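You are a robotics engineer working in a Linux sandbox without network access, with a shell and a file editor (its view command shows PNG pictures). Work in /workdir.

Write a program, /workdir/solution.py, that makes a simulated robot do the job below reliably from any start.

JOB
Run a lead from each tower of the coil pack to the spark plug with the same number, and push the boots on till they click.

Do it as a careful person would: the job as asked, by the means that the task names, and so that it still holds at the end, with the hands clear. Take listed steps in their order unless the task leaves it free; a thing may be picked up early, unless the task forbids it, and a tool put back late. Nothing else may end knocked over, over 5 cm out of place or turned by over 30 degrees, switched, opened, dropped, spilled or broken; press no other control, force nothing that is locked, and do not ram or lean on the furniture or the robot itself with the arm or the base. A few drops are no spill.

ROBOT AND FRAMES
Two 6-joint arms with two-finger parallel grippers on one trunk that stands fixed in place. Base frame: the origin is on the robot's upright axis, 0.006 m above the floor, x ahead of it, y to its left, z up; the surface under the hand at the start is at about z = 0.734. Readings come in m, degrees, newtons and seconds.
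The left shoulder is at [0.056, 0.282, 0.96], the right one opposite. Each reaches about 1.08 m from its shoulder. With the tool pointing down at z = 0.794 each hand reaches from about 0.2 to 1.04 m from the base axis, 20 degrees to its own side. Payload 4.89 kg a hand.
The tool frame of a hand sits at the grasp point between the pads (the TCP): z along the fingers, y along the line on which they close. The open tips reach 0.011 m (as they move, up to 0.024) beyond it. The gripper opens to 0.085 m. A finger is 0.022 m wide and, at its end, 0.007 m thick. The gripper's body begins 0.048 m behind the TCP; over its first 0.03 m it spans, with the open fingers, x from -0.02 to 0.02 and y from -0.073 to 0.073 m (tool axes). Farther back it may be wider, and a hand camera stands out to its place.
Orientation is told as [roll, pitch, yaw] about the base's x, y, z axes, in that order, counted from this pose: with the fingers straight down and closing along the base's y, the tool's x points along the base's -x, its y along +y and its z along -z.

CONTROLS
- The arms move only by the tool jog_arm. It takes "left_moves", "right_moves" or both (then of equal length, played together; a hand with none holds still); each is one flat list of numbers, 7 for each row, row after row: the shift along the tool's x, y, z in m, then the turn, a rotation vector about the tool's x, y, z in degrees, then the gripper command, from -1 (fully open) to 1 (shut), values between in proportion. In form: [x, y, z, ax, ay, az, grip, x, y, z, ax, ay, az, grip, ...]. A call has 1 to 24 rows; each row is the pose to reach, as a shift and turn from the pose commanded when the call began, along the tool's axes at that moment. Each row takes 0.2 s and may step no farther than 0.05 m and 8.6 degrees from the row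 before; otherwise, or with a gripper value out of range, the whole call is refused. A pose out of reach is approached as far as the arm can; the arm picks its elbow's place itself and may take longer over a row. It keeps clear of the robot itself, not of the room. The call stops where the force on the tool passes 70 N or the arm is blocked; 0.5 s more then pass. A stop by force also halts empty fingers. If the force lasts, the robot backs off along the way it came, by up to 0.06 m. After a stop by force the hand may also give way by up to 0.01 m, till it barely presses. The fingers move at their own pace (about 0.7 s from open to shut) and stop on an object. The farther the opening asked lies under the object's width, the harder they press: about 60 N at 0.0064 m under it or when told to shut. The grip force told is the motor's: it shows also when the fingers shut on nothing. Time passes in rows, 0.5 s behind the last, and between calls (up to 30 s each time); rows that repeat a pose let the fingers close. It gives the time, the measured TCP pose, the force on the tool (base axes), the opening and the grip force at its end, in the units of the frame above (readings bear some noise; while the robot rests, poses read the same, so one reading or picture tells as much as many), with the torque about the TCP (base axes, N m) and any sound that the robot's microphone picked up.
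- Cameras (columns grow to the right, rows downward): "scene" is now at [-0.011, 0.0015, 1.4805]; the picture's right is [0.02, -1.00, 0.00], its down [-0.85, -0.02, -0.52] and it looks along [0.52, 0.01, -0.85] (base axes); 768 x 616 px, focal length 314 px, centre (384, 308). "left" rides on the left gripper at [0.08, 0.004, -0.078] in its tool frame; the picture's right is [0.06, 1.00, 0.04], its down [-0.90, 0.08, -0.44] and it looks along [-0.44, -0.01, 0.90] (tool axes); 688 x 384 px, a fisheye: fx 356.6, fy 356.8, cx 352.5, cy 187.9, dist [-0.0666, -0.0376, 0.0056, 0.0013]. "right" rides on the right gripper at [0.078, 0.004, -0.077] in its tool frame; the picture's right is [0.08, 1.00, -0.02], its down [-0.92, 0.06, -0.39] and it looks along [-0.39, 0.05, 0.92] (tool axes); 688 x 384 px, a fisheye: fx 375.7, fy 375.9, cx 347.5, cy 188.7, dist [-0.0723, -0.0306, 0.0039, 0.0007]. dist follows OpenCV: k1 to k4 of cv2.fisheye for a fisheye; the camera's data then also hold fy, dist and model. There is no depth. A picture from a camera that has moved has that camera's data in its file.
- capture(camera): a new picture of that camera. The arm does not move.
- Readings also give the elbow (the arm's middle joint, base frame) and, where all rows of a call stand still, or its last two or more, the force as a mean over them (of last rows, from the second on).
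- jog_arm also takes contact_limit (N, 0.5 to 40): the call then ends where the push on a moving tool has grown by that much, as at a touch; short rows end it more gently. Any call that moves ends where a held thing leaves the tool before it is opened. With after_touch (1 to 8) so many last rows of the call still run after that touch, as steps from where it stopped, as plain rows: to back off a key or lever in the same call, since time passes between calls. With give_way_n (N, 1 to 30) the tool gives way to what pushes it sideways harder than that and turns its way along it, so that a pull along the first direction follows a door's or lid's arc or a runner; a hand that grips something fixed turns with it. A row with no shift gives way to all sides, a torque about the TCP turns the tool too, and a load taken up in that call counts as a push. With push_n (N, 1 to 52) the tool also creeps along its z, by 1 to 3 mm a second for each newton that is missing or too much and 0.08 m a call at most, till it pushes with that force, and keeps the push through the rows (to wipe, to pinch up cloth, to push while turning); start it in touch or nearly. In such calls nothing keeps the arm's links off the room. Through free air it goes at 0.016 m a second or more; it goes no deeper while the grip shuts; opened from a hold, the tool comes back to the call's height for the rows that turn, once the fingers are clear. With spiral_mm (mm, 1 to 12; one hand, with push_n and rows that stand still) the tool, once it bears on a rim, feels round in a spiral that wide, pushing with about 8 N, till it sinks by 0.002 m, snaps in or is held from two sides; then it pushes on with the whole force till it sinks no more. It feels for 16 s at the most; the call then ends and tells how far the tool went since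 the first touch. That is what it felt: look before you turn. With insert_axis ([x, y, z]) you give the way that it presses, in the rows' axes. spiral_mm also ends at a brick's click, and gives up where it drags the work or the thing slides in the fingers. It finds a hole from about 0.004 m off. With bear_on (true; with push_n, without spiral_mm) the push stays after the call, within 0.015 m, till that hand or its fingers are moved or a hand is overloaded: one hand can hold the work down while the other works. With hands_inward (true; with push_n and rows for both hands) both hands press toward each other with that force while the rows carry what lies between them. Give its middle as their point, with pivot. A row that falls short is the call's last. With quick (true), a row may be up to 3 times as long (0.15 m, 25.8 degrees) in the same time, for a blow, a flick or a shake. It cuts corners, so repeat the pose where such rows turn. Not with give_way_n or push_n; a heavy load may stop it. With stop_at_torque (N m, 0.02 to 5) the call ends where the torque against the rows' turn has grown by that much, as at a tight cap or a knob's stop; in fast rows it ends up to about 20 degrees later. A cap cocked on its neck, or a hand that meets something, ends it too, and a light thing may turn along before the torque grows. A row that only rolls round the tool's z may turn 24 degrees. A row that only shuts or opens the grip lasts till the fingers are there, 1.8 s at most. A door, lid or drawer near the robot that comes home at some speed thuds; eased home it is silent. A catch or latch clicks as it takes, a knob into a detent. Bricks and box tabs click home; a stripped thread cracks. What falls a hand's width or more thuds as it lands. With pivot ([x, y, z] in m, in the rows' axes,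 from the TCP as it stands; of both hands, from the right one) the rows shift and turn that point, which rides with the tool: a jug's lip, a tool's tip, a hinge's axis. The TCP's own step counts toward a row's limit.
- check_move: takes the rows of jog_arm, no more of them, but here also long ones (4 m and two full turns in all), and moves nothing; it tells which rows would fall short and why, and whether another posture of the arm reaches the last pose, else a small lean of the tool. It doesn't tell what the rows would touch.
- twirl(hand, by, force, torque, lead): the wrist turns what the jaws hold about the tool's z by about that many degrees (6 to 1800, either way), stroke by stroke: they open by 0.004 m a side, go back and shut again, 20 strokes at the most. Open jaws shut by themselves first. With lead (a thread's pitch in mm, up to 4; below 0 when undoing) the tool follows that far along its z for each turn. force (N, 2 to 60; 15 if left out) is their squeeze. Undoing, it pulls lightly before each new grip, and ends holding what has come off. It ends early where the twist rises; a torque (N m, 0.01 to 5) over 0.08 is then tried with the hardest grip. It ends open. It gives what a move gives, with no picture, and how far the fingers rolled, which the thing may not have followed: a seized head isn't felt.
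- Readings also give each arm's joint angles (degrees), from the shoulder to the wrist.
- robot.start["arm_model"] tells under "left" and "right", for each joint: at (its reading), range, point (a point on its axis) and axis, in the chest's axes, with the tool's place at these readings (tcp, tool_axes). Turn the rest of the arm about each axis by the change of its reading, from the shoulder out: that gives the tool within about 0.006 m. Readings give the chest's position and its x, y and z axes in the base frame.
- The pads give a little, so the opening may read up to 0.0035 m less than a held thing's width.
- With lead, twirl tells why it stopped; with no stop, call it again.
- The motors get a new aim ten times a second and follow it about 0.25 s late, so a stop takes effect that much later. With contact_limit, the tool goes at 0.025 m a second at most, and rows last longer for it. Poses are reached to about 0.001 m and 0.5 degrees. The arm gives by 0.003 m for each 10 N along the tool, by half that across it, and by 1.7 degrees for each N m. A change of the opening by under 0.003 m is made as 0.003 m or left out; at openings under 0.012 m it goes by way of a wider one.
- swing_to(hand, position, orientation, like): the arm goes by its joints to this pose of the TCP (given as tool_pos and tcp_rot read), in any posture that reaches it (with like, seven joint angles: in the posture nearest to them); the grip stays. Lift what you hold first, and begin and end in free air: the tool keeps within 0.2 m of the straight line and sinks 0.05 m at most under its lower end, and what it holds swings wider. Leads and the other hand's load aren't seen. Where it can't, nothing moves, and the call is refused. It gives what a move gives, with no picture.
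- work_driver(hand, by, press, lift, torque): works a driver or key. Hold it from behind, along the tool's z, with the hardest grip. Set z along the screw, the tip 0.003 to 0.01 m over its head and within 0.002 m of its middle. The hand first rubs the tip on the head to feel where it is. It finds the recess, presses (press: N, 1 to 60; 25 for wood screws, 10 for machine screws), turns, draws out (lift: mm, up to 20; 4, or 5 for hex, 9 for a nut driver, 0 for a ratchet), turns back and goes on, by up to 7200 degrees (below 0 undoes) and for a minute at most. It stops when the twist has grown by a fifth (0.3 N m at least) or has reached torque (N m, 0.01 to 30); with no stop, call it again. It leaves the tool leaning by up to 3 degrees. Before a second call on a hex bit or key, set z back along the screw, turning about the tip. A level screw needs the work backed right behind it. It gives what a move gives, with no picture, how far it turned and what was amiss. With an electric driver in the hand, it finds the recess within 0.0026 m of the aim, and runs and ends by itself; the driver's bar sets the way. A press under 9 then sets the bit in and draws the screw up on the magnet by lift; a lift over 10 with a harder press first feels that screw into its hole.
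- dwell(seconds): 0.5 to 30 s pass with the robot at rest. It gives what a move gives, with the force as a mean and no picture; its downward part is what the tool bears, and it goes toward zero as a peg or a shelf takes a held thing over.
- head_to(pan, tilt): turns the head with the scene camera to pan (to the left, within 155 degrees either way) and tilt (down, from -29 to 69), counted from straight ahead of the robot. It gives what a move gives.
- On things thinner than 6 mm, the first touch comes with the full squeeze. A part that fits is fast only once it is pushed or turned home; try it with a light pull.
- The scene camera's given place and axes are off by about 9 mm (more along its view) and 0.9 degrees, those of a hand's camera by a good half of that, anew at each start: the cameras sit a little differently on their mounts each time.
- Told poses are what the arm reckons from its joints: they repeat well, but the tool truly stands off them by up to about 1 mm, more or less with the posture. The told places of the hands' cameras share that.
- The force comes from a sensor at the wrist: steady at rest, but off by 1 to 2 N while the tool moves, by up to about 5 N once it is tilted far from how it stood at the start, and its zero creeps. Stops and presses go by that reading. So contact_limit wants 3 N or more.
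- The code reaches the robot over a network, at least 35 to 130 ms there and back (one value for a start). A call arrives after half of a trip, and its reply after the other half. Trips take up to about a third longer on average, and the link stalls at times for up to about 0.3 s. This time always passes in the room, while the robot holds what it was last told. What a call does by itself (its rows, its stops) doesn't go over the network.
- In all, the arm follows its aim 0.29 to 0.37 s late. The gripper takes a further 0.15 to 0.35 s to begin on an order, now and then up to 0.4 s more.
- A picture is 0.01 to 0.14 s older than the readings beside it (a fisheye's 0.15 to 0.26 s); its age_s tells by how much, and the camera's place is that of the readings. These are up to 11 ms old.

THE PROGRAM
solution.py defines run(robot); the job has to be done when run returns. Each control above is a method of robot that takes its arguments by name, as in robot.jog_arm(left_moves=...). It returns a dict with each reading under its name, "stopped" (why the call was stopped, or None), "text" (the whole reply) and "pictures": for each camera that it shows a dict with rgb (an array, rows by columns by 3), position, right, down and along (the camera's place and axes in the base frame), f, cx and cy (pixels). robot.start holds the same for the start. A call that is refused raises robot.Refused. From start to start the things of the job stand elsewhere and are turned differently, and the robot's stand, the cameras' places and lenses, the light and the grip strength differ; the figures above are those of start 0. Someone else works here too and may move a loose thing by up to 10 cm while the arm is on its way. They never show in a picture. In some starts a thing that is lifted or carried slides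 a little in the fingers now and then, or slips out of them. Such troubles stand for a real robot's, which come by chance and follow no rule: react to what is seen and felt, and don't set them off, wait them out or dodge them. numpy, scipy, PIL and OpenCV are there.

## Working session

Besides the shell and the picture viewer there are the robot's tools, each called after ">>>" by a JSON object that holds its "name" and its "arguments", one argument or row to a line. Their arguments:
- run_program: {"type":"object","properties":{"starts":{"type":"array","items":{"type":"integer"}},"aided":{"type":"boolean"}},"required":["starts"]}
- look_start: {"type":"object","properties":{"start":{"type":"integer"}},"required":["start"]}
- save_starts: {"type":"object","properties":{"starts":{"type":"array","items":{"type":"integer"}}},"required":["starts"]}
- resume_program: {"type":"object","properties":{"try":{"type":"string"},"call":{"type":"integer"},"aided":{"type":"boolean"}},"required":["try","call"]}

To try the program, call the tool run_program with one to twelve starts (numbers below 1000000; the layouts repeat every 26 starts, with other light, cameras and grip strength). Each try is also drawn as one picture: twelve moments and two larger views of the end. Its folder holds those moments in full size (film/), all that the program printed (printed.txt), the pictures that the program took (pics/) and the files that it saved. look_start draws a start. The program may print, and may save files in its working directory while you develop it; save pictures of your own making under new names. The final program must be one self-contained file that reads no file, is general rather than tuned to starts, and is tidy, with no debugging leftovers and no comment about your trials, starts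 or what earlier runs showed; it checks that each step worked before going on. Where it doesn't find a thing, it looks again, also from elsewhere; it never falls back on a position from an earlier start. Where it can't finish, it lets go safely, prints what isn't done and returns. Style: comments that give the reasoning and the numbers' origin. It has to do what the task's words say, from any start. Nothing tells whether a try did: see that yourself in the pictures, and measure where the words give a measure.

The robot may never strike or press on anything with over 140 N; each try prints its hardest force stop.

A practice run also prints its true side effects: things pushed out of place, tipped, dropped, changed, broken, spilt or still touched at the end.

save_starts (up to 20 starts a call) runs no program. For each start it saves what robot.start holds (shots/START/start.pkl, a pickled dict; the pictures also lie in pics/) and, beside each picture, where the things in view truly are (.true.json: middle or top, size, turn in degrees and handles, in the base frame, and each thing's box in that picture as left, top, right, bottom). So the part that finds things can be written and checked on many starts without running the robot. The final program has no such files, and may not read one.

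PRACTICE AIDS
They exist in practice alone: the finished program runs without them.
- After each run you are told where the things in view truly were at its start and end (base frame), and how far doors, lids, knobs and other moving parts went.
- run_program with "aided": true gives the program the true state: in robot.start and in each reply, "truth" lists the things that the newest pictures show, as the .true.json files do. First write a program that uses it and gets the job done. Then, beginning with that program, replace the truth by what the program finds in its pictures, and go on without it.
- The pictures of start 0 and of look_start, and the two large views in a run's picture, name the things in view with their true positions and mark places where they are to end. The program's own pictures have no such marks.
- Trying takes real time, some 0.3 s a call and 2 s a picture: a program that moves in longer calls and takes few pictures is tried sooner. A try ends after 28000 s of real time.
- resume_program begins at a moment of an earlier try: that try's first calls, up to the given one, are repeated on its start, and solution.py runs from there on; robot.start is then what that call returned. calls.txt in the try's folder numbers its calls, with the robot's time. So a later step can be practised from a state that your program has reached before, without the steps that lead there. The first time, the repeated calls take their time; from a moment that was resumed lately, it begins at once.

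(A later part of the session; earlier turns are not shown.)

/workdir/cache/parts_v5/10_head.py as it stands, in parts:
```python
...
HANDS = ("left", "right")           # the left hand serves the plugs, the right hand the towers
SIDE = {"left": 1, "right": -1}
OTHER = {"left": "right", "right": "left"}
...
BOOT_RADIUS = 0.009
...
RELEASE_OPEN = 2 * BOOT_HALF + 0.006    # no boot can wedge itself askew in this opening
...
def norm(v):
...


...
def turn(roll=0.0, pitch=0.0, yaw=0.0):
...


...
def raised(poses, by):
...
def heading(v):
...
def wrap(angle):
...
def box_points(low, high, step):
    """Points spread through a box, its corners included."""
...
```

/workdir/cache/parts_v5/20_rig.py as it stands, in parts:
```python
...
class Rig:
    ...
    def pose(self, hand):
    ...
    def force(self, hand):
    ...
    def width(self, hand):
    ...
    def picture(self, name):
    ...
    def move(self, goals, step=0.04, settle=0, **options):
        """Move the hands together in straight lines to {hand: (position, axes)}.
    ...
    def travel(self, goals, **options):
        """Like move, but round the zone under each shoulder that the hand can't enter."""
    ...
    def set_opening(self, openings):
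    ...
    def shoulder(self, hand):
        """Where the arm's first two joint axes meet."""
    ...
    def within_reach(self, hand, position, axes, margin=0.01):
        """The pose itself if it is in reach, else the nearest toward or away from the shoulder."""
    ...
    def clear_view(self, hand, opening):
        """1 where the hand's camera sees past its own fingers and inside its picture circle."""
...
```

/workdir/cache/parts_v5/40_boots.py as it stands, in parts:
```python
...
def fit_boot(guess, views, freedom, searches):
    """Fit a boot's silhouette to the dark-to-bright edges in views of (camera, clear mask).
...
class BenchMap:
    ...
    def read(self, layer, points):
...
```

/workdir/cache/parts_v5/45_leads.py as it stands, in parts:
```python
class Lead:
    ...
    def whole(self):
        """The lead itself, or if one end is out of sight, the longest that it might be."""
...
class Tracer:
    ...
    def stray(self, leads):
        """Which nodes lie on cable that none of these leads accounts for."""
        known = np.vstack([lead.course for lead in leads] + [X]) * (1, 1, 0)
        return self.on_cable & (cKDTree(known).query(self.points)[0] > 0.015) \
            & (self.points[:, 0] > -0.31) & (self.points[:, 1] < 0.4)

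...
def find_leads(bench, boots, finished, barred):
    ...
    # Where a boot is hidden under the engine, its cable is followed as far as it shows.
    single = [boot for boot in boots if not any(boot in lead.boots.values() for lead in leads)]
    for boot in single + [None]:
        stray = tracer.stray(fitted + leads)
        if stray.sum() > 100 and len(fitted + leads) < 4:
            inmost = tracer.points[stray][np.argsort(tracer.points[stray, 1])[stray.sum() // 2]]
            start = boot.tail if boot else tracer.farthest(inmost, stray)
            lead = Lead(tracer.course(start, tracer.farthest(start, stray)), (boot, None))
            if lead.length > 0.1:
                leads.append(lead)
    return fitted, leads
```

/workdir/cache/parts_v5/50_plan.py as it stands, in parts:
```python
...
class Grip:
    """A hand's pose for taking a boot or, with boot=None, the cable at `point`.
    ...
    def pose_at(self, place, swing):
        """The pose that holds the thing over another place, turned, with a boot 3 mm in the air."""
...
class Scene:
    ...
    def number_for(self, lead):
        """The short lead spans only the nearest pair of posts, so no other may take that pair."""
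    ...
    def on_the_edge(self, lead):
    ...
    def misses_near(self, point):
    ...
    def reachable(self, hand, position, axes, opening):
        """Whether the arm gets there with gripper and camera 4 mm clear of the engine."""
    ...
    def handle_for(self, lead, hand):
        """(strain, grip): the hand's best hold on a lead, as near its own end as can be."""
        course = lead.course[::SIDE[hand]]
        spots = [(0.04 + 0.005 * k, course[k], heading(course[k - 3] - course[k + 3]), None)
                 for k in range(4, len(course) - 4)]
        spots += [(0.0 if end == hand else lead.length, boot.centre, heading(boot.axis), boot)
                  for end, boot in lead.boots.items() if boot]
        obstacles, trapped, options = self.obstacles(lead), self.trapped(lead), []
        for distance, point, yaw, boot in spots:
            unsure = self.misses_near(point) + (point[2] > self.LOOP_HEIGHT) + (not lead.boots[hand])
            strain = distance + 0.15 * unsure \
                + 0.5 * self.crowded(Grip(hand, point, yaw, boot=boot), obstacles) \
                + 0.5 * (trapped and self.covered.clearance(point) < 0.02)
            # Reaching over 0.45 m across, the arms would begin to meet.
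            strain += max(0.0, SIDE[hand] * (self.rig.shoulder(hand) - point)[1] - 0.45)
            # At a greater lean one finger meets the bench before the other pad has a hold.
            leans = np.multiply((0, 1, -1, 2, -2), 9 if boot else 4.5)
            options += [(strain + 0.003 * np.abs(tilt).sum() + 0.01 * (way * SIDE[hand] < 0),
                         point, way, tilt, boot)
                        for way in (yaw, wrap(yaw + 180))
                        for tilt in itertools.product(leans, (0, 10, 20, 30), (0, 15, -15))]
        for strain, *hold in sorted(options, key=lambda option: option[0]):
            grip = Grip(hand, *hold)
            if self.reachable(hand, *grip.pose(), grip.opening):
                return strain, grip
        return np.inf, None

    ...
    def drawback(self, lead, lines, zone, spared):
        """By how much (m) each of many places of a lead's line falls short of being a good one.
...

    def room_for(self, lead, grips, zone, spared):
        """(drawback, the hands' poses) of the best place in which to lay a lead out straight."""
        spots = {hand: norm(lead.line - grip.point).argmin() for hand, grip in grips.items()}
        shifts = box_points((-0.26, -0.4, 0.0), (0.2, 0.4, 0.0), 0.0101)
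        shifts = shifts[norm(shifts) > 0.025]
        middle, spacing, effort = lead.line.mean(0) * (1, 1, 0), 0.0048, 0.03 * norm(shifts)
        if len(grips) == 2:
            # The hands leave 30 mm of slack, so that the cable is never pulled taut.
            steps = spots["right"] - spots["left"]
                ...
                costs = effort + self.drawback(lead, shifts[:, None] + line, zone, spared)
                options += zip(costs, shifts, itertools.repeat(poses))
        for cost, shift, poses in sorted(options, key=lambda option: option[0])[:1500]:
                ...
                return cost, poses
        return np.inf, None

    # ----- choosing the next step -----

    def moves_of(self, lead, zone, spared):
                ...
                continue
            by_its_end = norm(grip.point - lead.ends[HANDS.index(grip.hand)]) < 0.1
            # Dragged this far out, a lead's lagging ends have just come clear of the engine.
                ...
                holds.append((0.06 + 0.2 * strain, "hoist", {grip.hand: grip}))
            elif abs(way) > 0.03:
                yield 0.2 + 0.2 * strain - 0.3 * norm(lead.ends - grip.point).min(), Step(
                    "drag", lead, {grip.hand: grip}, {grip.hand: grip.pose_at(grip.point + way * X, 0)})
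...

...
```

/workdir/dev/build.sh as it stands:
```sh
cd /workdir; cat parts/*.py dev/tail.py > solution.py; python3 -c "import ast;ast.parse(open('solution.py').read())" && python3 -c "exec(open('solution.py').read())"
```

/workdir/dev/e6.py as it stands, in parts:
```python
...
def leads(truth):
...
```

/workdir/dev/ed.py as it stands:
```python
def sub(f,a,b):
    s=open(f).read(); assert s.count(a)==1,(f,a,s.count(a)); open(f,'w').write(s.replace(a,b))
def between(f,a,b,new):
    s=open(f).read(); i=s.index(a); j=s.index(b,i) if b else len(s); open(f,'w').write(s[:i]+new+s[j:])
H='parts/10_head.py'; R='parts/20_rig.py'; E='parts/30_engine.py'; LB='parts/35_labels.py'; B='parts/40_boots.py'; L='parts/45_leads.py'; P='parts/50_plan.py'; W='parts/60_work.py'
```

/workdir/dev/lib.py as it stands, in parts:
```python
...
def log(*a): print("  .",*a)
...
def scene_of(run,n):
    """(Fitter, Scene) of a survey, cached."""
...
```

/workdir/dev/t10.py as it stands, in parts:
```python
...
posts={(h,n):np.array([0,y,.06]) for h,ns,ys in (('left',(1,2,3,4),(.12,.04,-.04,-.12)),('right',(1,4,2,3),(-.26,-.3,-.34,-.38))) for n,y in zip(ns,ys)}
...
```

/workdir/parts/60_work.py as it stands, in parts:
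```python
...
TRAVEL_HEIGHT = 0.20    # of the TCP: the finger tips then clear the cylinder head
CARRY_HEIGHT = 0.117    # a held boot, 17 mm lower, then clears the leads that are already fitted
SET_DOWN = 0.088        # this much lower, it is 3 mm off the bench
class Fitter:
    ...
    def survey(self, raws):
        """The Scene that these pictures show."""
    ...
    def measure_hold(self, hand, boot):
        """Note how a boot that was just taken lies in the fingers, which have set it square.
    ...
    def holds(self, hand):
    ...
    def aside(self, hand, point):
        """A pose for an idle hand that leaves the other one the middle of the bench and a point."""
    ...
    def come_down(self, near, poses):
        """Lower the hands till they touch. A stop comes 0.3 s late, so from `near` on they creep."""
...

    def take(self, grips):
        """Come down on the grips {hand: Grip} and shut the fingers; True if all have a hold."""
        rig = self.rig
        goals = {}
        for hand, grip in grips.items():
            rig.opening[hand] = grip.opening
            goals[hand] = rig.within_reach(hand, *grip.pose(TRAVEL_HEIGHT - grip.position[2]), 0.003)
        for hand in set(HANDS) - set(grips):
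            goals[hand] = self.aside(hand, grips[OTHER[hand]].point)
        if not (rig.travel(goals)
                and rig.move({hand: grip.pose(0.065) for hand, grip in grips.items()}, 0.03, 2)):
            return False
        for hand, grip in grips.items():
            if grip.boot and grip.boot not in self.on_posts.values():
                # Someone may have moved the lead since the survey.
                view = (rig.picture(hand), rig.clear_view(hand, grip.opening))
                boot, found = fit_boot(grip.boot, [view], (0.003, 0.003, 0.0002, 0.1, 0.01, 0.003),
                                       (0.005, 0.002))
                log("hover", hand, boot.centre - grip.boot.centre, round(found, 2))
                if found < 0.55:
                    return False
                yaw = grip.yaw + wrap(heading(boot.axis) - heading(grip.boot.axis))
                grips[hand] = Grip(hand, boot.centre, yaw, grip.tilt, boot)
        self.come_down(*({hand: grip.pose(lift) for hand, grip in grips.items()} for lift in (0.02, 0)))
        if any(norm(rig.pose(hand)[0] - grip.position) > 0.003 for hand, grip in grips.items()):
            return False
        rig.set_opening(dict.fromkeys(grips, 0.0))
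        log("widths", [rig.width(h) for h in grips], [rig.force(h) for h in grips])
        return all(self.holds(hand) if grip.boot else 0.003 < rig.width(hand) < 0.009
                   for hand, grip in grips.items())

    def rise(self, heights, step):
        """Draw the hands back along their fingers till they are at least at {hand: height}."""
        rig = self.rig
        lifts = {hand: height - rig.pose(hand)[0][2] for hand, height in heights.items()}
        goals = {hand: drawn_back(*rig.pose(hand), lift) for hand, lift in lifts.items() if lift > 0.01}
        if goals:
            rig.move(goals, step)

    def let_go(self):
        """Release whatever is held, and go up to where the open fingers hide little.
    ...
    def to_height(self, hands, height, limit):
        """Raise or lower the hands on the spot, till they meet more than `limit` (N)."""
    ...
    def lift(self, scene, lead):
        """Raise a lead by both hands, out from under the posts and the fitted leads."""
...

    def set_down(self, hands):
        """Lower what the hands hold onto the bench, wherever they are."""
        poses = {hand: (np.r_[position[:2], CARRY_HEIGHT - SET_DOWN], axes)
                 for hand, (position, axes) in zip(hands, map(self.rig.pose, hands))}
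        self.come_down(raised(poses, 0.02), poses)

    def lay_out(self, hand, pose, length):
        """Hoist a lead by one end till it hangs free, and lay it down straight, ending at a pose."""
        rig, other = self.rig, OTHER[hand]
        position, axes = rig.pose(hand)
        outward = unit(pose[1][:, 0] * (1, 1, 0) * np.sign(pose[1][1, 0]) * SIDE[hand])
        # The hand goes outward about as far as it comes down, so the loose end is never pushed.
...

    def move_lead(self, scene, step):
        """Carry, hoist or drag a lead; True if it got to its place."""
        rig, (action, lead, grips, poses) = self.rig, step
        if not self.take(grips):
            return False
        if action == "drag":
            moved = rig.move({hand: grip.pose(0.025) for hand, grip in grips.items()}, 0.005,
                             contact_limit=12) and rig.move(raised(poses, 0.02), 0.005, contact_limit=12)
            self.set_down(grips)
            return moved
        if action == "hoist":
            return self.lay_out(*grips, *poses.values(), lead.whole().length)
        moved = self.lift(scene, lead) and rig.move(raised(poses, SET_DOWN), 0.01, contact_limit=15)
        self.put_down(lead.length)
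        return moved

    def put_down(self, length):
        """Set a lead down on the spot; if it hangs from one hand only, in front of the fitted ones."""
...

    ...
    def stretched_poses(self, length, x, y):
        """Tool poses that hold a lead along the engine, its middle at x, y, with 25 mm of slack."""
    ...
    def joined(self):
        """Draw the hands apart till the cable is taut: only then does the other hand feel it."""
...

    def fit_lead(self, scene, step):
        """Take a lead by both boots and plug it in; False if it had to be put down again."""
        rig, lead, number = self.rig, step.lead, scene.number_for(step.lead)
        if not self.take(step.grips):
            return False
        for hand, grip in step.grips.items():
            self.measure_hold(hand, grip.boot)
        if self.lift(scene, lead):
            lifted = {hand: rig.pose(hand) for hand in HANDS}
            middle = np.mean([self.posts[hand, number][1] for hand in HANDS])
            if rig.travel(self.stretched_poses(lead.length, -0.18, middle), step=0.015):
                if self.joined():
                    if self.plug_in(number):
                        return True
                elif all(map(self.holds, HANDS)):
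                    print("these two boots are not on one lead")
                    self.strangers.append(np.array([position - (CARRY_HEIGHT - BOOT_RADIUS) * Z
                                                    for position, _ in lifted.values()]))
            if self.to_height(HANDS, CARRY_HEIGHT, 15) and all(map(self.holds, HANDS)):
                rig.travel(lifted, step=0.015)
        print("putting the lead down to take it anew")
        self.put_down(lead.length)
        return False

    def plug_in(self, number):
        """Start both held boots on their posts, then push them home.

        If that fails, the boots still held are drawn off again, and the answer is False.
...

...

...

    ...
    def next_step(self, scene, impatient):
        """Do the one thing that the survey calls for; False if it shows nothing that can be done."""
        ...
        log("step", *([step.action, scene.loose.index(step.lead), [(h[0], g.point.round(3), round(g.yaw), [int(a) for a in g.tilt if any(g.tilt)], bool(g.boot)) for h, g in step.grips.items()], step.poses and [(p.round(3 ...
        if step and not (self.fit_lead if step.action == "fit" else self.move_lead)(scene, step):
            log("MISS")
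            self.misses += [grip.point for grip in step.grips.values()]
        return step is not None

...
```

View /workdir/view/a.jpg

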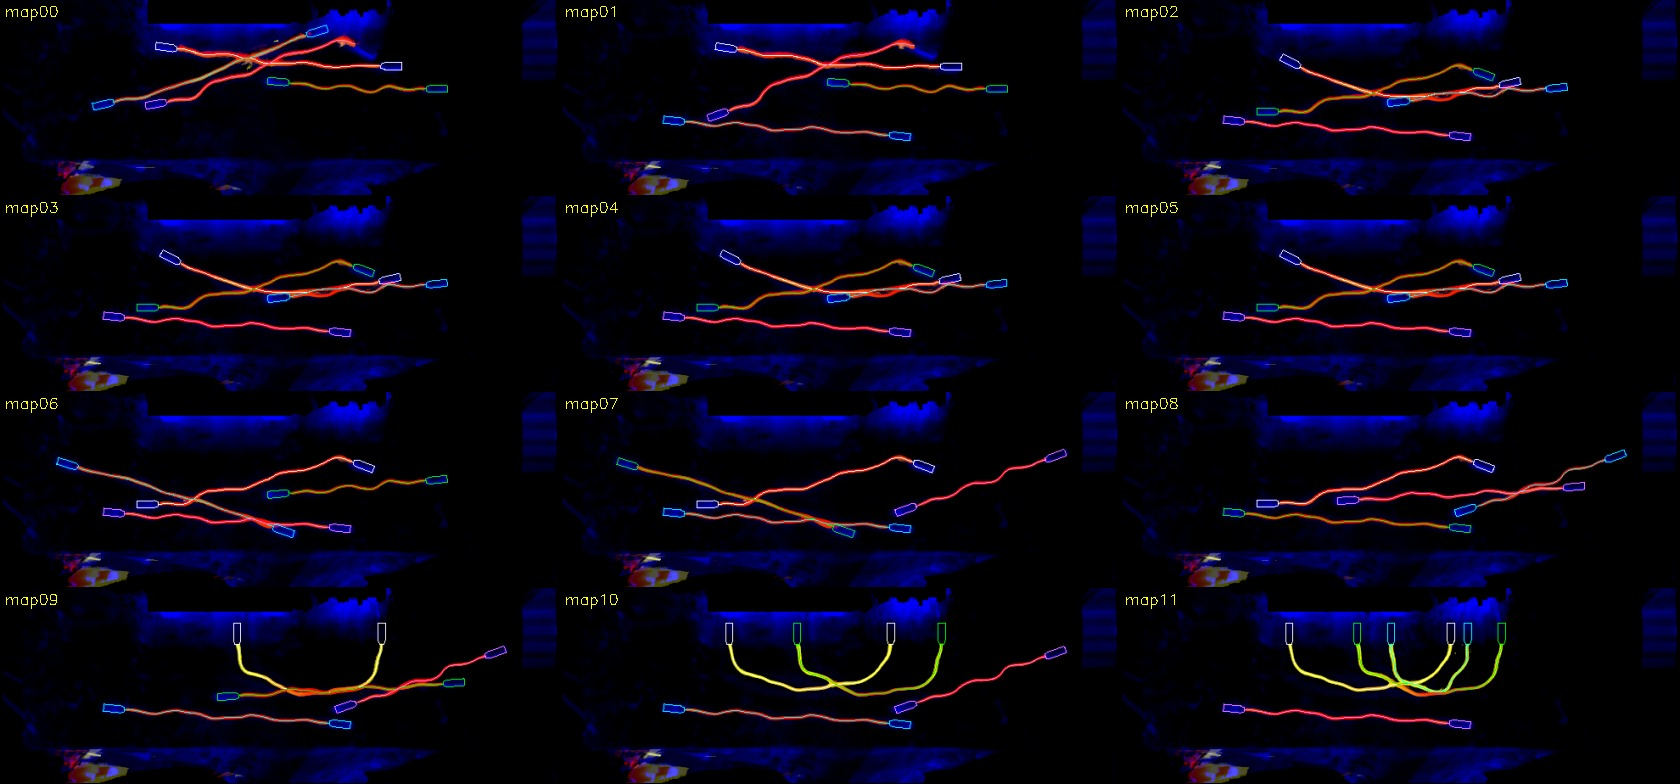

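View /workdir/view/b.jpg

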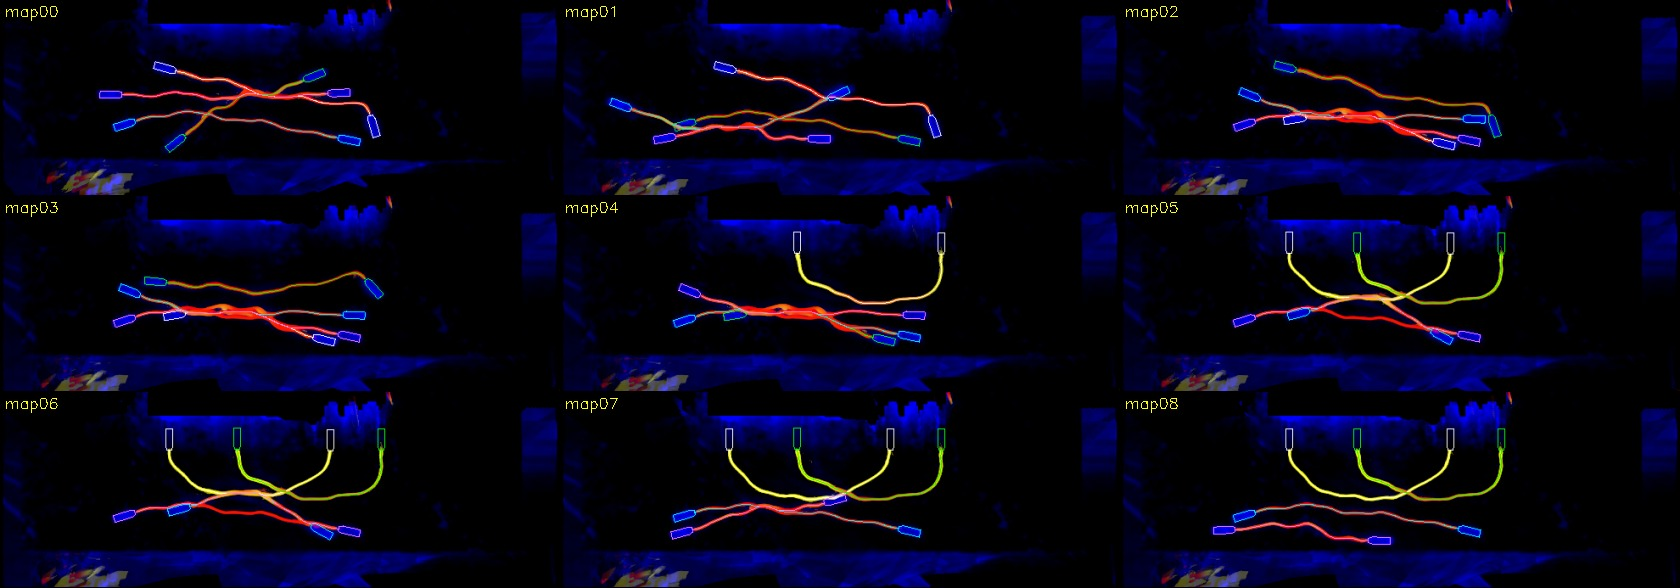

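```bash
cd /workdir && python3 - <<'E'
exec(open('dev/ed.py').read())
# planner
sub(P,'''            unsure = self.misses_near(point) + (point[2] > self.LOOP_HEIGHT) + (not lead.boots[hand])
            strain = distance + 0.15 * unsure \\
''','''            strain = distance + 0.35 * self.misses_near(point) \\
                + 0.15 * (point[2] > self.LOOP_HEIGHT) + 0.15 * (not lead.boots[hand]) \\
''')
between(P,"    def room_for(","    # ----- choosing",'''    def room_for(self, lead, grips, zone, spared=()):
        """(drawback, the hands' poses) of the best place in which to lay a lead out straight."""
        spots = {hand: norm(lead.line - grip.point).argmin() for hand, grip in grips.items()}
        shifts = box_points((-0.26, -0.4, 0.0), (0.2, 0.4, 0.0), 0.0101)
        shifts = shifts[norm(shifts) > 0.025]
        spacing, inward = 0.0048, 30    # a lone hand goes by the course of the next 0.15 m of cable
        if len(grips) == 2:
            # Two hands leave 30 mm of slack, so that the cable is never pulled taut.
            steps, span = spots["right"] - spots["left"], grips["left"].point - grips["right"].point
            spacing, inward = max(0.005 * steps - 0.03, norm(span)) / steps, 4
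        yaws = {hand: heading(SIDE[hand] * (lead.line[k] - lead.line[k + SIDE[hand] * inward]))
                for hand, k in spots.items()}
        along = spacing * (len(lead.line) // 2 - np.arange(len(lead.line)))
        options = []
        for swing in range(-32, 33, 4):
            turns = {hand: wrap(90 + swing - yaw) for hand, yaw in yaws.items()}
            # The wrist can't turn on through its limit, which lies half a turn from straight ahead.
            if any(abs(grip.yaw + turns[hand]) > 180 for hand, grip in grips.items()):
                continue
            line = lead.line.mean(0) * (1, 1, 0) + np.outer(along, turn(yaw=swing) @ Y)
            lines = shifts[:, None] + line
            costs = 0.03 * norm(shifts) + self.drawback(lead, lines, zone, spared)
            if len(grips) == 1:
                # A lone hand begins over the far end, which must not lie far across. A kink can
                # make that end land 0.08 m off its place, so it is kept well inside the edge.
                hand, = grips
                far = lines[:, ::SIDE[hand]][:, -1]
                across = SIDE[hand] * (self.rig.shoulder(hand) - far)[:, 1]
                costs += 2 * np.maximum([across - 0.55, self.edges[0] + 0.1 - far[:, 0]], 0).sum(0)
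            options += zip(costs, shifts, itertools.repeat(
                {hand: grip.pose_at(line[spots[hand]], turns[hand]) for hand, grip in grips.items()}))
        for cost, shift, poses in sorted(options, key=lambda option: option[0])[:1500]:
            poses = {hand: (position + shift, axes) for hand, (position, axes) in poses.items()}
            if all(self.reachable(hand, *pose, RELEASE_OPEN) for hand, pose in poses.items()):
                return cost, poses
        return np.inf, None

''')
sub(P,"by_its_end = norm(grip.point - lead.ends[HANDS.index(grip.hand)]) < 0.1","by_its_end = norm(grip.point - lead.whole().ends[HANDS.index(grip.hand)]) < 0.1")
sub(P,"            elif abs(way) > 0.03:\n","            elif abs(way) > 0.03 and not self.on_the_edge(lead):\n")
# work
between(W,"    def take(","    def rise(",'''    def take(self, grips):
        """Come down on the grips {hand: Grip} and shut the fingers; True if all have a hold."""
        failed = self.reach_for(grips)
        if not failed:
            self.rig.set_opening(dict.fromkeys(grips, 0.0))
            log("widths", [self.rig.width(h) for h in grips], [self.rig.force(h) for h in grips])
            failed = [hand for hand, grip in grips.items()
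                      if not (self.holds(hand) if grip.boot else 0.003 < self.rig.width(hand) < 0.009)]
        self.misses += [grips[hand].point for hand in failed]
        if failed: log("MISS", failed)
        return not failed

    def reach_for(self, grips):
        """Bring the open fingers round what they are to take. Returns the hands that failed to."""
        rig = self.rig
        goals = {}
        for hand, grip in grips.items():
            rig.opening[hand] = grip.opening
            goals[hand] = rig.within_reach(hand, *grip.pose(TRAVEL_HEIGHT - grip.position[2]), 0.003)
        for hand in set(HANDS) - set(grips):
            goals[hand] = self.aside(hand, grips[OTHER[hand]].point)
        if not (rig.travel(goals)
                and rig.move({hand: grip.pose(0.065) for hand, grip in grips.items()}, 0.03, 2)):
            return list(grips)
        for hand, grip in grips.items():
            if grip.boot and grip.boot not in self.on_posts.values():
                # Someone may have moved the lead since the survey.
                view = (rig.picture(hand), rig.clear_view(hand, grip.opening))
                boot, found = fit_boot(grip.boot, [view], (0.003, 0.003, 0.0002, 0.1, 0.01, 0.003),
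                                       (0.005, 0.002))
                log("hover", hand, boot.centre - grip.boot.centre, round(found, 2))
                if found < 0.55:
                    return [hand]
                yaw = grip.yaw + wrap(heading(boot.axis) - heading(grip.boot.axis))
                grips[hand] = Grip(hand, boot.centre, yaw, grip.tilt, boot)
        self.come_down(*({hand: grip.pose(lift) for hand, grip in grips.items()} for lift in (0.02, 0)))
        # A touch stops both hands; the reason given names the one that felt it.
        short = [hand for hand, grip in grips.items() if norm(rig.pose(hand)[0] - grip.position) > 0.003]
        return [hand for hand in short if hand in str(rig.reply["stopped"])] or short

''')
between(W,"    def set_down(","    def lay_out(",'''    def set_down(self, hands):
        """Lower what the hands hold where they are, but no nearer than 0.04 m to the bench's edge."""
        rig = self.rig
        poses = {hand: (np.maximum(position, (self.edges[0] + 0.04, -1, 0)), axes)
                 for hand, (position, axes) in zip(hands, map(rig.pose, hands))}
        rig.move(poses, 0.01)
        poses = {hand: (np.r_[position[:2], CARRY_HEIGHT - SET_DOWN], axes)
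                 for hand, (position, axes) in poses.items()}
        self.come_down(raised(poses, 0.02), poses)

''')
between(W,"    def move_lead(","    def put_down(",'''    def move_lead(self, scene, step):
        """Carry, hoist or drag the lead that is held; False if it got caught on the way."""
        rig, (action, lead, grips, poses) = self.rig, step
        if action == "hoist":
            return self.lay_out(*grips, *poses.values(), lead.whole().length)
        if action == "drag":
            moved = rig.move({hand: grip.pose(0.025) for hand, grip in grips.items()}, 0.005,
                             contact_limit=12) and rig.move(raised(poses, 0.02), 0.005, contact_limit=12)
            self.set_down(grips)
        else:
            moved = self.lift(scene, lead) and rig.move(raised(poses, SET_DOWN), 0.01, contact_limit=15)
            self.put_down(lead.length)
        return moved

''')
between(W,"    def fit_lead(","    def plug_in(",'''    def fit_lead(self, scene, step):
        """Plug in the lead that is held, or else put it down; False if it couldn't even be lifted."""
        rig, lead, number = self.rig, step.lead, scene.number_for(step.lead)
        for hand, grip in step.grips.items():
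            self.measure_hold(hand, grip.boot)
        if not self.lift(scene, lead):
            self.put_down(lead.length)
            return False
        back = {hand: rig.pose(hand) for hand in HANDS}
        middle = np.mean([self.posts[hand, number][1] for hand in HANDS])
        stretched = rig.travel(self.stretched_poses(lead.length, -0.18, middle), step=0.015)
        if stretched and self.joined():
            if self.plug_in(number):
                return True
            _, poses = scene.room_for(lead, step.grips, scene.covered)
            back = raised(poses, SET_DOWN) if poses else back
        elif stretched and all(map(self.holds, HANDS)):
            print("these two boots are not on one lead")
            self.strangers.append(np.array([position - (CARRY_HEIGHT - BOOT_RADIUS) * Z
                                            for position, _ in back.values()]))
        print("putting the lead down to take it anew")
        if self.to_height(HANDS, CARRY_HEIGHT, 15) and all(map(self.holds, HANDS)):
            rig.travel(back, step=0.015)
        self.put_down(lead.length)
        return True

''')
between(W,"        if step and not (self.fit_lead","        return step is not None",'''        if step and self.take(step.grips):
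            if not (self.fit_lead if step.action == "fit" else self.move_lead)(scene, step):
                log("CAUGHT")
                self.misses += [grip.point for grip in step.grips.values()]
''')
E
sh dev/build.sh; cat dev/t10.py; cat dev/lib.py | head -80
```

```text
exec(open('/workdir/dev/lib.py').read())
np.set_printoptions(precision=3,legacy='1.25')
V='-v' in sys.argv
if not V:
    def log(*a): pass
posts={(h,n):np.array([0,y,.06]) for h,ns,ys in (('left',(1,2,3,4),(.12,.04,-.04,-.12)),('right',(1,4,2,3),(-.26,-.3,-.34,-.38))) for n,y in zip(ns,ys)}
ims=[]
def draw(F,sc,txt):
    im=np.zeros((150,430,3),np.uint8); f=lambda p:((np.array([.45,.04])-np.asarray(p)[...,1::-1])*380*8).astype(np.int32)
    g=level_grid(np.arange(-.35,0,.002),np.arange(-.7,.45,.002),0); c=g[np.abs(sc.needed.clearance(g))<.001]; q=f(c)//8; im[q[:,1],q[:,0]]=90
    cv2.line(im,f([sc.edges[0],.45])//8,f([sc.edges[0],-.7])//8,(90,90,90))
    for l in F:
        col=[(255,255,255),(0,255,0),(255,255,0),(255,128,255)][l.k]
        cv2.polylines(im,[f(l.line)],False,col,1,16,3); cv2.polylines(im,[f(l.line[1:9]),f(l.line[-9:-1])],False,col,5,16,3)
    cv2.putText(im,txt,(2,12),0,.42,(0,255,255)); ims.append(im)
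def layout(s):
    rig,cams,L,b=load2(s); d,B=pickle.load(open(f'cache/M{s}.pkl','rb')); M=BenchMap.__new__(BenchMap); M.__dict__=d; B=[Boot(c,a,z*1.06) for c,a,z in B]
    _,F=find_leads(M,B,[],lambda a,b:False); edges=np.percentile(b,1,axis=0)[:2]-.012
    M.cable=M.cable*0
    for k,l in enumerate(F): l.k=k
    return rig,M,F,edges
def lead_from(line):
    return Lead(line[10:-10],[Boot(line[5]*(1,1,0)+.009*Z,line[0]-line[10]),Boot(line[-6]*(1,1,0)+.009*Z,line[-1]-line[-11])])
for s in map(int,[a for a in sys.argv[1:] if a[0]!='-'] if 't10' in sys.argv[0] else []):
    t=time.time(); rig,M,F,edges=layout(s); out=[]; FIT={}
    sc=Scene(rig,posts,edges,np.zeros((0,3)),FIT,F,[]); und=[(a.k,c.k) for a in F for c in F if a is not c and a.lies_under(c)]; draw(F,sc,f'{s} under {und}')
    drawn=False
    for it in range(14):
        sc=Scene(rig,posts,edges,np.zeros((0,3)),FIT,F,[]); st=sc.next_step(False)
        if st is None: out.append('STUCK' if F else ''); break
        act,l,G,P=st
        for o in F+list(FIT.values()): o.age+=1
        if P is None:
            n=sc.number_for(l); b=sc.bows[n]-.02*Z
            if len(FIT)==2 and not drawn: draw(F+list(FIT.values()),sc,' '.join(o[:2] for o in out)); drawn=True
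            FIT[n]=Lead(b,[Boot(posts[h,n]-.0455*X,X) for h in HANDS]); FIT[n].k=l.k
            F=[o for o in F if o is not l]; out.append(f'F{l.k}'+'t'*sc.trapped(l)+'!'*len(sc.riders(l))); continue
        pt={h:P[h][0]+P[h][1]@g.axes.T@(g.point-g.position) for h,g in G.items()}
        if act=='drag':
            (h,g),=G.items(); line=l.line+pt[h]-g.point; line[:,0]+=np.minimum(5*norm(l.line-g.point)**3,.7*(g.point-pt[h])[0])
        elif act=='hoist':
            (h,g),=G.items(); w=l.whole(); k=norm(w.line-g.point).argmin(); d=unit((P[h][1]@g.axes.T@(w.line[k+4]-w.line[k-4]))*(1,1,0))
            line=pt[h]+np.outer(np.arange(len(w.line))-k,d)*.0049
        else:
            k=[norm(l.line-G[h].point).argmin() for h in HANDS]
            line=pt['left']+np.outer((np.arange(len(l.line))-k[0])/(k[1]-k[0]),pt['right']-pt['left'])
        if V: print('move',[(h,g.point,round(g.yaw),g.tilt,bool(g.boot),pt[h]) for h,g in G.items()])
        line[:,2]=.0045
        n=lead_from(line); n.k=l.k
        F=[n if o is l else o for o in F]; out.append(act[0]+str(l.k)+'!'*len(sc.riders(l))+''.join('Bc'[not g.boot]+('/' if any(g.tilt) else '') for g in G.values()))
    if not drawn: draw(F,sc,' '.join(out))
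    print(s,round(time.time()-t),und,' '.join(out),flush=True)
if ims: mont(ims,'view/b.jpg' if '-b' in sys.argv else 'view/a.jpg',4,430,150)
import glob,pickle,os,sys,time
for _f in sorted(glob.glob('/workdir/parts/*.py')): exec(compile(open(_f).read(),_f,'exec'))
sys.path.insert(0,'/workdir/dev')
from mont import mont
np.set_printoptions(precision=4,suppress=True,linewidth=180)
def log(*a): print("  .",*a)
class Fake:
    def __init__(s,start): s.start=start
def cam_from(d):
    c=Camera.__new__(Camera); c.__dict__.update(d); return c
def data_path(s):
    return sorted(glob.glob(f'/workdir/runs/0[01]?_start{s}/data.pkl'))[-1]
def load(s,recal=False):
    D=pickle.load(open(data_path(s),'rb'))
    rig=Rig(Fake(D['start'])); rig.origin,rig.axes=D['origin'],D['axes']
    raws=[cam_from(d) for d in D['raws']]
    c=f'/workdir/cache/cal{s}.pkl'
    if recal or not os.path.exists(c):
        b=calibrate(rig,raws); pickle.dump((rig.origin,rig.axes,rig.mount_error,b),open(c,'wb'))
    rig.origin,rig.axes,rig.mount_error,b=pickle.load(open(c,'rb'))
    return rig,raws,D['truth'],b
def true_leads(truth,rig=None):
    f=(lambda p:(np.array(p)-rig.origin)@rig.axes) if rig else np.array
    out=[]; B=[f(x['centre']) for x in truth if x['name']=='lead boot']
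    for x in truth:
        if x['name']=='plug lead':
            e=[]
            for c in (f(x['corners'][0]),f(x['corners'][2])):
                b=min(B,key=lambda b:abs(np.linalg.norm(b-c)-.026)); e.append((b,unit(b-c)))
            out.append(sorted(e,key=lambda q:-q[0][1]))
    return out
def load2(s):
    rig,raws,truth,b=load(s); rig.origin,rig.axes,pl,pr=pickle.load(open(f'/workdir/cache/frame{s}.pkl','rb'))
    return rig,[rig.corrected(r) for r in raws],true_leads(truth,rig),(b-rig.origin)@rig.axes
def survey_of(run,n):
    D=pickle.load(open(f'/workdir/runs/{run}/survey{n:02d}.pkl','rb')); D['cams']=[cam_from(c) for c in D['cams']]; return D

def scene_of(run,n):
    """(Fitter, Scene) of a survey, cached."""
    D=survey_of(run,n); s=int(run.split('start')[1]); p=f'/workdir/runs/{run}/start.pkl'
    start=pickle.load(open(p,'rb')) if os.path.exists(p) else pickle.load(open(data_path(s),'rb'))['start']
    F=Fitter(Fake(start)); F.rig.origin,F.rig.axes,F.rig.mount_error=D['origin'],D['axes'],D['mount']; F.__dict__.update(D['state'])
    c=f'/workdir/cache/S_{run}_{n}.pkl'
    if not os.path.exists(c):
        F.rig.corrected=lambda c:c; keep={}; init=Scene.__init__
        def grab(self,rig,posts,edges,bench,fitted,loose,*a,**k): keep.update(cable=bench,nums=list(fitted),leads=[[(l.course,[b and (b.centre,b.axis,b.size) for b in l.boots.values()]) for l in q] for q in (fitted.values(),loose)])
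        Scene.__init__=grab
        try: F.survey(D['cams'])
        finally: Scene.__init__=init
        keep['on']={k:(b.centre,b.axis) for k,b in F.on_posts.items()}; pickle.dump(keep,open(c,'wb'))
    K=pickle.load(open(c,'rb')); F.on_posts={k:Boot(*b) for k,b in K['on'].items()}
    class M:
        cable_points=staticmethod(lambda:K['cable'])
    fitted,loose=([Lead(c,[b and Boot(*b) for b in bs]) for c,bs in q] for q in K['leads'])
    return F,Scene(F.rig,F.posts,F.edges,K['cable'],dict(zip(K['nums'],fitted)),loose,F.misses)
```

```bash
cd /workdir && cat > dev/t11.py <<'E'
exec(open('/workdir/dev/lib.py').read())
for a in sys.argv[1:]:
    run,n=a.split(':'); F,sc=scene_of(run,int(n)); t=time.time()
    for l in sc.loose: print('  L',round(l.length,3),l.ends.round(3).tolist(),[bool(b) for b in l.boots.values()],sc.on_the_edge(l))
    step=sc.next_step(False)
    print(a,round(time.time()-t),*([step.action, sc.loose.index(step.lead), [(h[0], g.point.round(3), round(g.yaw), bool(g.boot)) for h, g in step.grips.items()], step.poses and [(p.round(3)[:2], round(heading(-a[:, 0]))) for p, a in step.poses.values()]] if step else []))
E
python3 dev/t11.py 023_start113:0 023_start49:0 023_start49:6 023_start71:5 023_start43:2; sed -n 60,175p parts/40_boots.py
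```

```text
  L 0.487 [[-0.119, 0.11, 0.009], [-0.153, -0.419, 0.019]] [True, True] False
  L 0.485 [[-0.226, 0.034, 0.009], [-0.137, -0.49, 0.009]] [True, True] False
  L 0.102 [[-0.322, -0.111, 0.004], [-0.232, -0.235, 0.009]] [False, True] True
  L 0.326 [[-0.022, -0.02, 0.017], [-0.013, -0.385, 0.01]] [False, True] False
  . plans [(3, 0, False, [2], []), (0, 0, True, [2, 3], []), (2, 0, False, [3], []), (1, 0, True, [3, 2, 0], [0])]
  . moves [(np.float64(-0.278), 2, 'hoist')]
023_start113:0 2 hoist 2 [('r', array([-0.232, -0.235,  0.009]), -52, True)] [(array([-0.192, -0.558]), -88)]
  L 0.49 [[-0.32, 0.114, 0.009], [-0.229, -0.413, 0.009]] [True, True] True
  L 0.488 [[-0.214, 0.057, 0.009], [-0.046, -0.437, 0.009]] [True, True] False
  L 0.33 [[-0.122, -0.013, 0.01], [-0.136, -0.377, 0.009]] [True, True] False
  L 0.473 [[-0.23, 0.19, 0.009], [-0.231, -0.306, 0.009]] [True, True] False
  . plans [(2, 0, True, [3, 0], []), (1, 0, True, [3, 2, 0], [2]), (0, 0, False, [2, 3], [3]), (3, 0, False, [2, 3, 0], [])]
  . moves [(np.float64(0.716), 0, 'carry'), (np.float64(0.639), 0, 'hoist'), (np.float64(0.583), 0, 'hoist'), (np.float64(0.227), 3, 'drag'), (np.float64(0.121), 3, 'hoist')]
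023_start49:0 7 hoist 3 [('l', array([-0.23 ,  0.19 ,  0.009]), 127, True)] [(array([-0.265,  0.35 ]), 136)]
  . on post [ 0.     -0.04    0.0595] -0.074 0.87
  . on post [ 0.     -0.1201  0.0595] -0.074 0.88
  . on post [ 0.0004 -0.3806  0.0596] -0.074 0.8
  . on post [ 0.0003 -0.3004  0.0596] -0.074 0.87
  L 0.546 [[-0.268, 0.137, 0.009], [-0.188, -0.442, 0.027]] [True, True] False
  . plans [(0, 0, True, [], [])]
023_start49:6 0 fit 0 [('l', array([-0.268,  0.137,  0.009]), 95, True), ('r', array([-0.188, -0.442,  0.027]), -72, True)] None
  . on post [-0.     -0.04    0.0599] -0.076 0.89
  . on post [ 0.0003 -0.2599  0.0605] -0.076 0.86
  . on post [ 0.0002 -0.3799  0.0605] -0.075 0.89
  . on post [0.     0.1199 0.0599] -0.075 0.89
  L 0.314 [[-0.216, 0.098, 0.009], [-0.269, -0.239, 0.011]] [True, True] False
  L 0.508 [[-0.232, 0.226, 0.009], [-0.269, -0.304, 0.01]] [True, True] False
  . plans [(0, 0, False, [], []), (1, 0, True, [0], [0])]
  . moves [(np.float64(0.226), 0, 'carry'), (np.float64(0.308), 0, 'hoist'), (np.float64(0.212), 0, 'hoist')]
023_start71:5 3 hoist 0 [('r', array([-0.269, -0.239,  0.011]), -118, True)] [(array([-0.244, -0.647]), -91)]
  L 0.489 [[-0.097, 0.116, 0.009], [-0.173, -0.405, 0.01]] [True, True] False
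  L 0.329 [[-0.094, -0.009, 0.009], [-0.157, -0.371, 0.009]] [True, True] False
  L 0.487 [[-0.19, 0.189, 0.008], [-0.237, -0.314, 0.009]] [True, True] False
  L 0.489 [[-0.227, 0.271, 0.008], [-0.265, -0.261, 0.008]] [True, True] False
  . plans [(0, 0, False, [1], [1]), (2, 0, True, [0, 1], [1]), (3, 0, True, [0, 1], []), (1, 0, False, [0, 1], [])]
  . moves [(np.float64(0.138), 1, 'hoist')]
023_start43:2 1 hoist 1 [('l', array([-0.094, -0.009,  0.009]), 69, True)] [(array([-0.08 ,  0.315]), 70)]

    for search in searches:
        edges, visible, boot = [], 0, guess.changed(change)
        for (camera, clear), grey in zip(views, greys):
            points, normals = boot.outline(camera)
            pixels = camera.project(boot.place(points))
            per_metre = camera.focal[0] / max(norm(boot.centre - camera.pos), 0.05)
            steps = np.arange(-search * per_metre - 1, search * per_metre + 1, 0.25)
            across = pixels[:, None] + steps[:, None] * normals[:, None]
            rise = read_pixels(grey, across + normals[:, None]) \
                - read_pixels(grey, across - normals[:, None])
            rise *= read_pixels(clear, across) > 0.99
            seen = read_pixels(clear, pixels) > 0.99
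            use = seen & (rise.max(1) > 0.1)
            visible += seen.sum()
            # Normals are scaled so that offsets count in halves of a millimetre.
            edges.append((camera, points[use], across[use, rise[use].argmax(1)],
                          normals[use] / (per_metre * 0.0005)))
        change = least_squares(lambda terms: np.r_[np.arcsinh(offsets(terms) * 2) / 2, terms / freedom],
                               change, x_scale=freedom, loss="soft_l1", max_nfev=15).x
    return guess.changed(change), (np.abs(offsets(change)) < 2.5).sum() / max(visible, 25)


def cable_end(camera, boot):
    """How far behind a boot's tail its cable is seen to begin: the sharpest rise in redness."""
    marks = np.arange(-0.015, 0.015, 0.0002)
    strip = boot.tail - marks[:, None, None] * boot.axis + np.outer((-0.001, 0, 0.001), Y)
    redness = camera.sample(log_colours(camera.rgb, 1.5), strip).mean(1) @ (1, -0.5, -0.5)
    return marks[4 + np.argmax(redness[8:] - redness[:-8])]


@functools.cache
def engine_boxes():
    """The cylinder head, its cover, the coil pack, the chart behind it, and the posts."""
    boxes = [((0.0, -0.172, 0.015), (0.14, 0.172, 0.112)),
             ((0.004, -0.16, 0.112), (0.14, 0.16, 0.165)),
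             ((0.0, -0.402, 0.04), (0.06, -0.238, 0.103)),
             ((0.075, -0.7, 0.0), (0.3, -0.14, 0.285))]
    for hand in HANDS:
        for post in row_of_labels(0, ROW_MIDDLE[hand], POST_HEIGHT, 0, ROW_PITCH[hand]):
            boxes += [(post - (length, radius, radius), post + (0, radius, radius))
                      for length, radius in ((POST_TIP, 0.005), (POST_SEAT, 0.011))]
    return np.array(boxes)


class BenchMap:
    """Where cable and boots lie, and how high, from pictures taken all over the bench.

    At its true height a thing covers one place in every picture; at other heights the pictures
    disagree. That also rids the map of the floor beyond the bench's edge.
    """
    CELL = 0.002
    CORNER = np.array([-0.44, -0.80])
    SHAPE = (260, 660)
    LEVELS = [0.003 * k for k in range(-1, 28)]

    def __init__(self, cameras, clear):
        self.cameras, self.clear = cameras, clear
        self.grid = level_grid(*(low + np.arange(count) * self.CELL
                                 for low, count in zip(self.CORNER, self.SHAPE)), 0.0)
        self.flats = [self._flatten(camera) for camera in cameras]
        self.orange, self.grey = np.zeros((2, len(self.LEVELS), *self.SHAPE), np.float32)
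        for k, z in enumerate(self.LEVELS):
            votes, grey, views = cv2.split(sum(self._lift(camera, flat, z)
                                               for camera, flat in zip(cameras, self.flats)))
            views += 0.1
            self.grey[k] = grey / views
            # A single picture must not decide, so it counts for a third.
            self.orange[k] = np.maximum(votes, 0) / views * np.clip(views / 1.5 - 0.4, 0, 1)
        self.cable, self.height = self._from_above()

    def cells(self, points):
        return (np.asarray(points)[..., :2] - self.CORNER) / self.CELL

    def read(self, layer, points):
        return read_pixels(layer, self.cells(points)[..., ::-1])

    def cable_points(self):
        return (self.grid + self.height[..., None] * Z)[self.cable > 0.5]

    def _flatten(self, camera):
        """The picture laid on the bench, as layers: its vote for cable, its grey, what it sees."""
        pixels = camera.project(self.grid)
        seen = (read_pixels(self.clear[camera.name], pixels) > 0.99).astype(np.float32)
        for low, high in engine_boxes():
            rays = box_points(low, high, 1.0) - camera.pos
            shadow = camera.pos + rays * camera.pos[2] / np.maximum(-rays[:, 2:], 0.02)
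            cv2.fillConvexPoly(seen, cv2.convexHull(self.cells(shadow)[:, ::-1].astype(np.int32)), 0)
        colours = read_pixels(log_colours(camera.rgb, 0.8), pixels)
        bench = (seen > 0) & (self.grid[..., 0] > -0.3)
        if bench.any():
            colours -= np.median(colours[bench], axis=0)
        # Against the bench, cable is redder by 0.3 to 0.5 and a boot darker by 0.3 to 1.1.
        # Orange votes for cable and bare bench against it; a boot, which may hide it, abstains.
        grey = np.clip(colours.mean(-1), -1.2, 0.1)
        orange = np.clip((colours @ np.float32([1, -0.5, -0.5]) - 0.11) / 0.12, 0, 1)
        bare = np.clip((grey + 0.6) / 0.3, 0.3, 1) * (1 - orange)
        return np.dstack([orange - bare, grey * (1 - orange), np.ones_like(seen)]) * seen[..., None]

    def _lift(self, camera, flat, z, back=False):
        """A flat picture as it falls on the level z instead: shrunk toward the camera's foot."""
        shrink = (1 - z / camera.pos[2]) ** (-1 if back else 1)
        row, column = self.cells(camera.pos) * (1 - shrink)
        return cv2.warpAffine(flat, np.array([[shrink, 0, column], [0, shrink, row]]),
                              self.SHAPE[::-1])

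    def _from_above(self):
        """Cable and its height as maps.

        Sight lines to different cables also meet in empty air. So a place counts only if, from
        some camera, no likelier place lies on its sight line; the bench's level wins a tie.
        """
        likely = {z: cv2.GaussianBlur(level, (0, 0), 1.0) * (1 - 2 * abs(z - 0.003))
                  for z, level in zip(self.LEVELS, self.orange)}
        unexplained = [(flat[..., 0] > 0) * (1 - functools.reduce(np.maximum, (
            self._lift(camera, likely[z], z, back=True) for z in self.LEVELS)))
```

```bash
cd /workdir && python3 - <<'E'
exec(open('dev/ed.py').read())
sub(P,'''        shifts = box_points((-0.26, -0.4, 0.0), (0.2, 0.4, 0.0), 0.0101)
        shifts = shifts[norm(shifts) > 0.025]
''','''        middles = box_points((self.edges[0] + 0.04, -0.55, 0.0), (-0.08, 0.25, 0.0), 0.0101)
        middles = middles[norm(middles - lead.line.mean(0)) > 0.025]
''')
sub(P,'''            line = lead.line.mean(0) * (1, 1, 0) + np.outer(along, turn(yaw=swing) @ Y)
            lines = shifts[:, None] + line
            costs = 0.03 * norm(shifts) + self.drawback(lead, lines, zone, spared)
''','''            line = np.outer(along, turn(yaw=swing) @ Y)
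            lines = middles[:, None] + line
            costs = 0.03 * norm(middles - lead.line.mean(0)) + self.drawback(lead, lines, zone, spared)
''')
sub(P,"options += zip(costs, shifts, itertools","options += zip(costs, middles, itertools")
sub(P,'''        for cost, shift, poses in sorted(options, key=lambda option: option[0])[:1500]:
            poses = {hand: (position + shift, axes)''','''        for cost, middle, poses in sorted(options, key=lambda option: option[0])[:1500]:
            poses = {hand: (position + middle, axes)''')
sub(L,'''            & (self.points[:, 0] > -0.31) & (self.points[:, 1] < 0.4)''','''            & (np.abs(self.points[:, 0] + 0.15) < 0.165) & (self.points[:, 1] < 0.4)''')
sub(L,'''"""Which nodes lie on cable that none of these leads accounts for."""''','''"""Which nodes, on the bench before the engine, lie on cable of none of these leads."""''')
sub(L,"            if lead.length > 0.1:","            if lead.length > (0.05 if boot else 0.1):")
E
sh dev/build.sh; rm cache/S_023*; python3 dev/t11.py 023_start113:0 023_start49:6 & python3 dev/t10.py $(seq 0 25); wait
```

```text
  L 0.487 [[-0.119, 0.11, 0.009], [-0.153, -0.419, 0.019]] [True, True] False
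  L 0.485 [[-0.226, 0.034, 0.009], [-0.137, -0.49, 0.009]] [True, True] False
  L 0.116 [[-0.325, -0.098, 0.004], [-0.232, -0.235, 0.009]] [False, True] True
  L 0.326 [[-0.022, -0.02, 0.017], [-0.013, -0.385, 0.01]] [False, True] False
  . plans [(3, 0, False, [2], []), (0, 0, True, [2, 3], []), (2, 0, False, [3], []), (1, 0, True, [3, 2, 0], [0])]
  . moves [(np.float64(-0.308), 2, 'hoist')]
023_start113:0 1 hoist 2 [('r', array([-0.232, -0.235,  0.009]), -52, True)] [(array([-0.074, -0.554]), -75)]
  . on post [ 0.0004 -0.3806  0.0596] -0.074 0.8
  . on post [ 0.     -0.04    0.0595] -0.074 0.87
  . on post [ 0.     -0.1201  0.0595] -0.074 0.88
  . on post [ 0.0003 -0.3004  0.0596] -0.074 0.87
  L 0.546 [[-0.268, 0.137, 0.009], [-0.188, -0.442, 0.027]] [True, True] False
  L 0.332 [[-0.32, -0.014, 0.005], [-0.217, -0.38, 0.014]] [False, False] True
  . plans [(0, 0, True, [1], [1]), (1, 0, False, [], [])]
  . moves [(np.float64(-0.33), 1, 'hoist'), (np.float64(-0.271), 1, 'hoist')]
023_start49:6 1 hoist 1 [('l', array([-0.312, -0.058,  0.004]), 107, False)] [(array([-0.079,  0.322]), 64)]
0 11 [] c2BB/ c3B/B c0Bc/ F0 c2BB F1t F2 F3 
1 6 [] c1Bc c0Bc F3 F0t F2 F1 
2 1 [(1, 2)] c0B/c F0 F3t F2t F1 
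3 1 [(3, 1)] c0BB/ F0 F1t F3 F2 
4 9 [(0, 3)] c2B/B d1B c1B/B F1 F2t F3 F0 
5 4 [(2, 0)] d0c h0c c2Bc F2 F3t F0 c1BB/ F1 
6 14 [(0, 3), (3, 2)] c2BB/ c3c/B/ c0Bc/ F1 F0t F3t F2 
7 3 [(0, 1), (2, 1)] c1Bc F0 F2t F1t F3 
8 2 [(1, 3), (2, 1), (2, 3)] h3B/ c0B/c F0 F3 F1t F2t 
9 6 [(2, 1)] c0B/B d3c/ F3 F1t F2t F0 
10 8 [(2, 0)] d0c c0cB c2B/B F1 F2t F3 F0 
11 6 [(0, 3)] h3B c0Bc F2 c3cB F3 c1BB F0t F1 
12 9 [(1, 0), (1, 3)] c0Bc d3c/ c3BB c1cB F1 F0t F3 F2 
13 6 [] c2BB/ c0Bc F1 F2 c3BB F0t F3 
14 3 [] d3c c3c/B F3 F1 F0t F2 
15 2 [] h2B F2 F0t F1 F3 
16 2 [(1, 3)] c0B/B/ F0 F2t F3 F1 
17 11 [(1, 0)] c2B/B d0c c0B/B c1B/B/ F1 F3t F2 F0 
18 11 [] d0B/ h0B c0Bc F0 F3t F2t F1 
19 18 [(1, 2), (2, 0), (2, 3), (3, 0), (3, 2)] c0Bc c0BB h2!B c3B/B F0 F2 F3t F1 
20 6 [(2, 1)] c0Bc h1B c1cB F1 c2Bc F0t F2 F3 
21 7 [] c1B/B c0Bc/ F0 F1 c3Bc F3 c2BB/ F2 
22 9 [(2, 0)] c1B/B c0BB c2BB/ F2 F0 F3t F1 
23 21 [(0, 3), (1, 2), (2, 0)] F3 c0BB h2B d2B h2B F2 F0 c1BB/ F1 
24 3 [] c1c/B F0 F3 F1 c2BB/ F2 
25 1 [] F3 F1 F0t F2 
```

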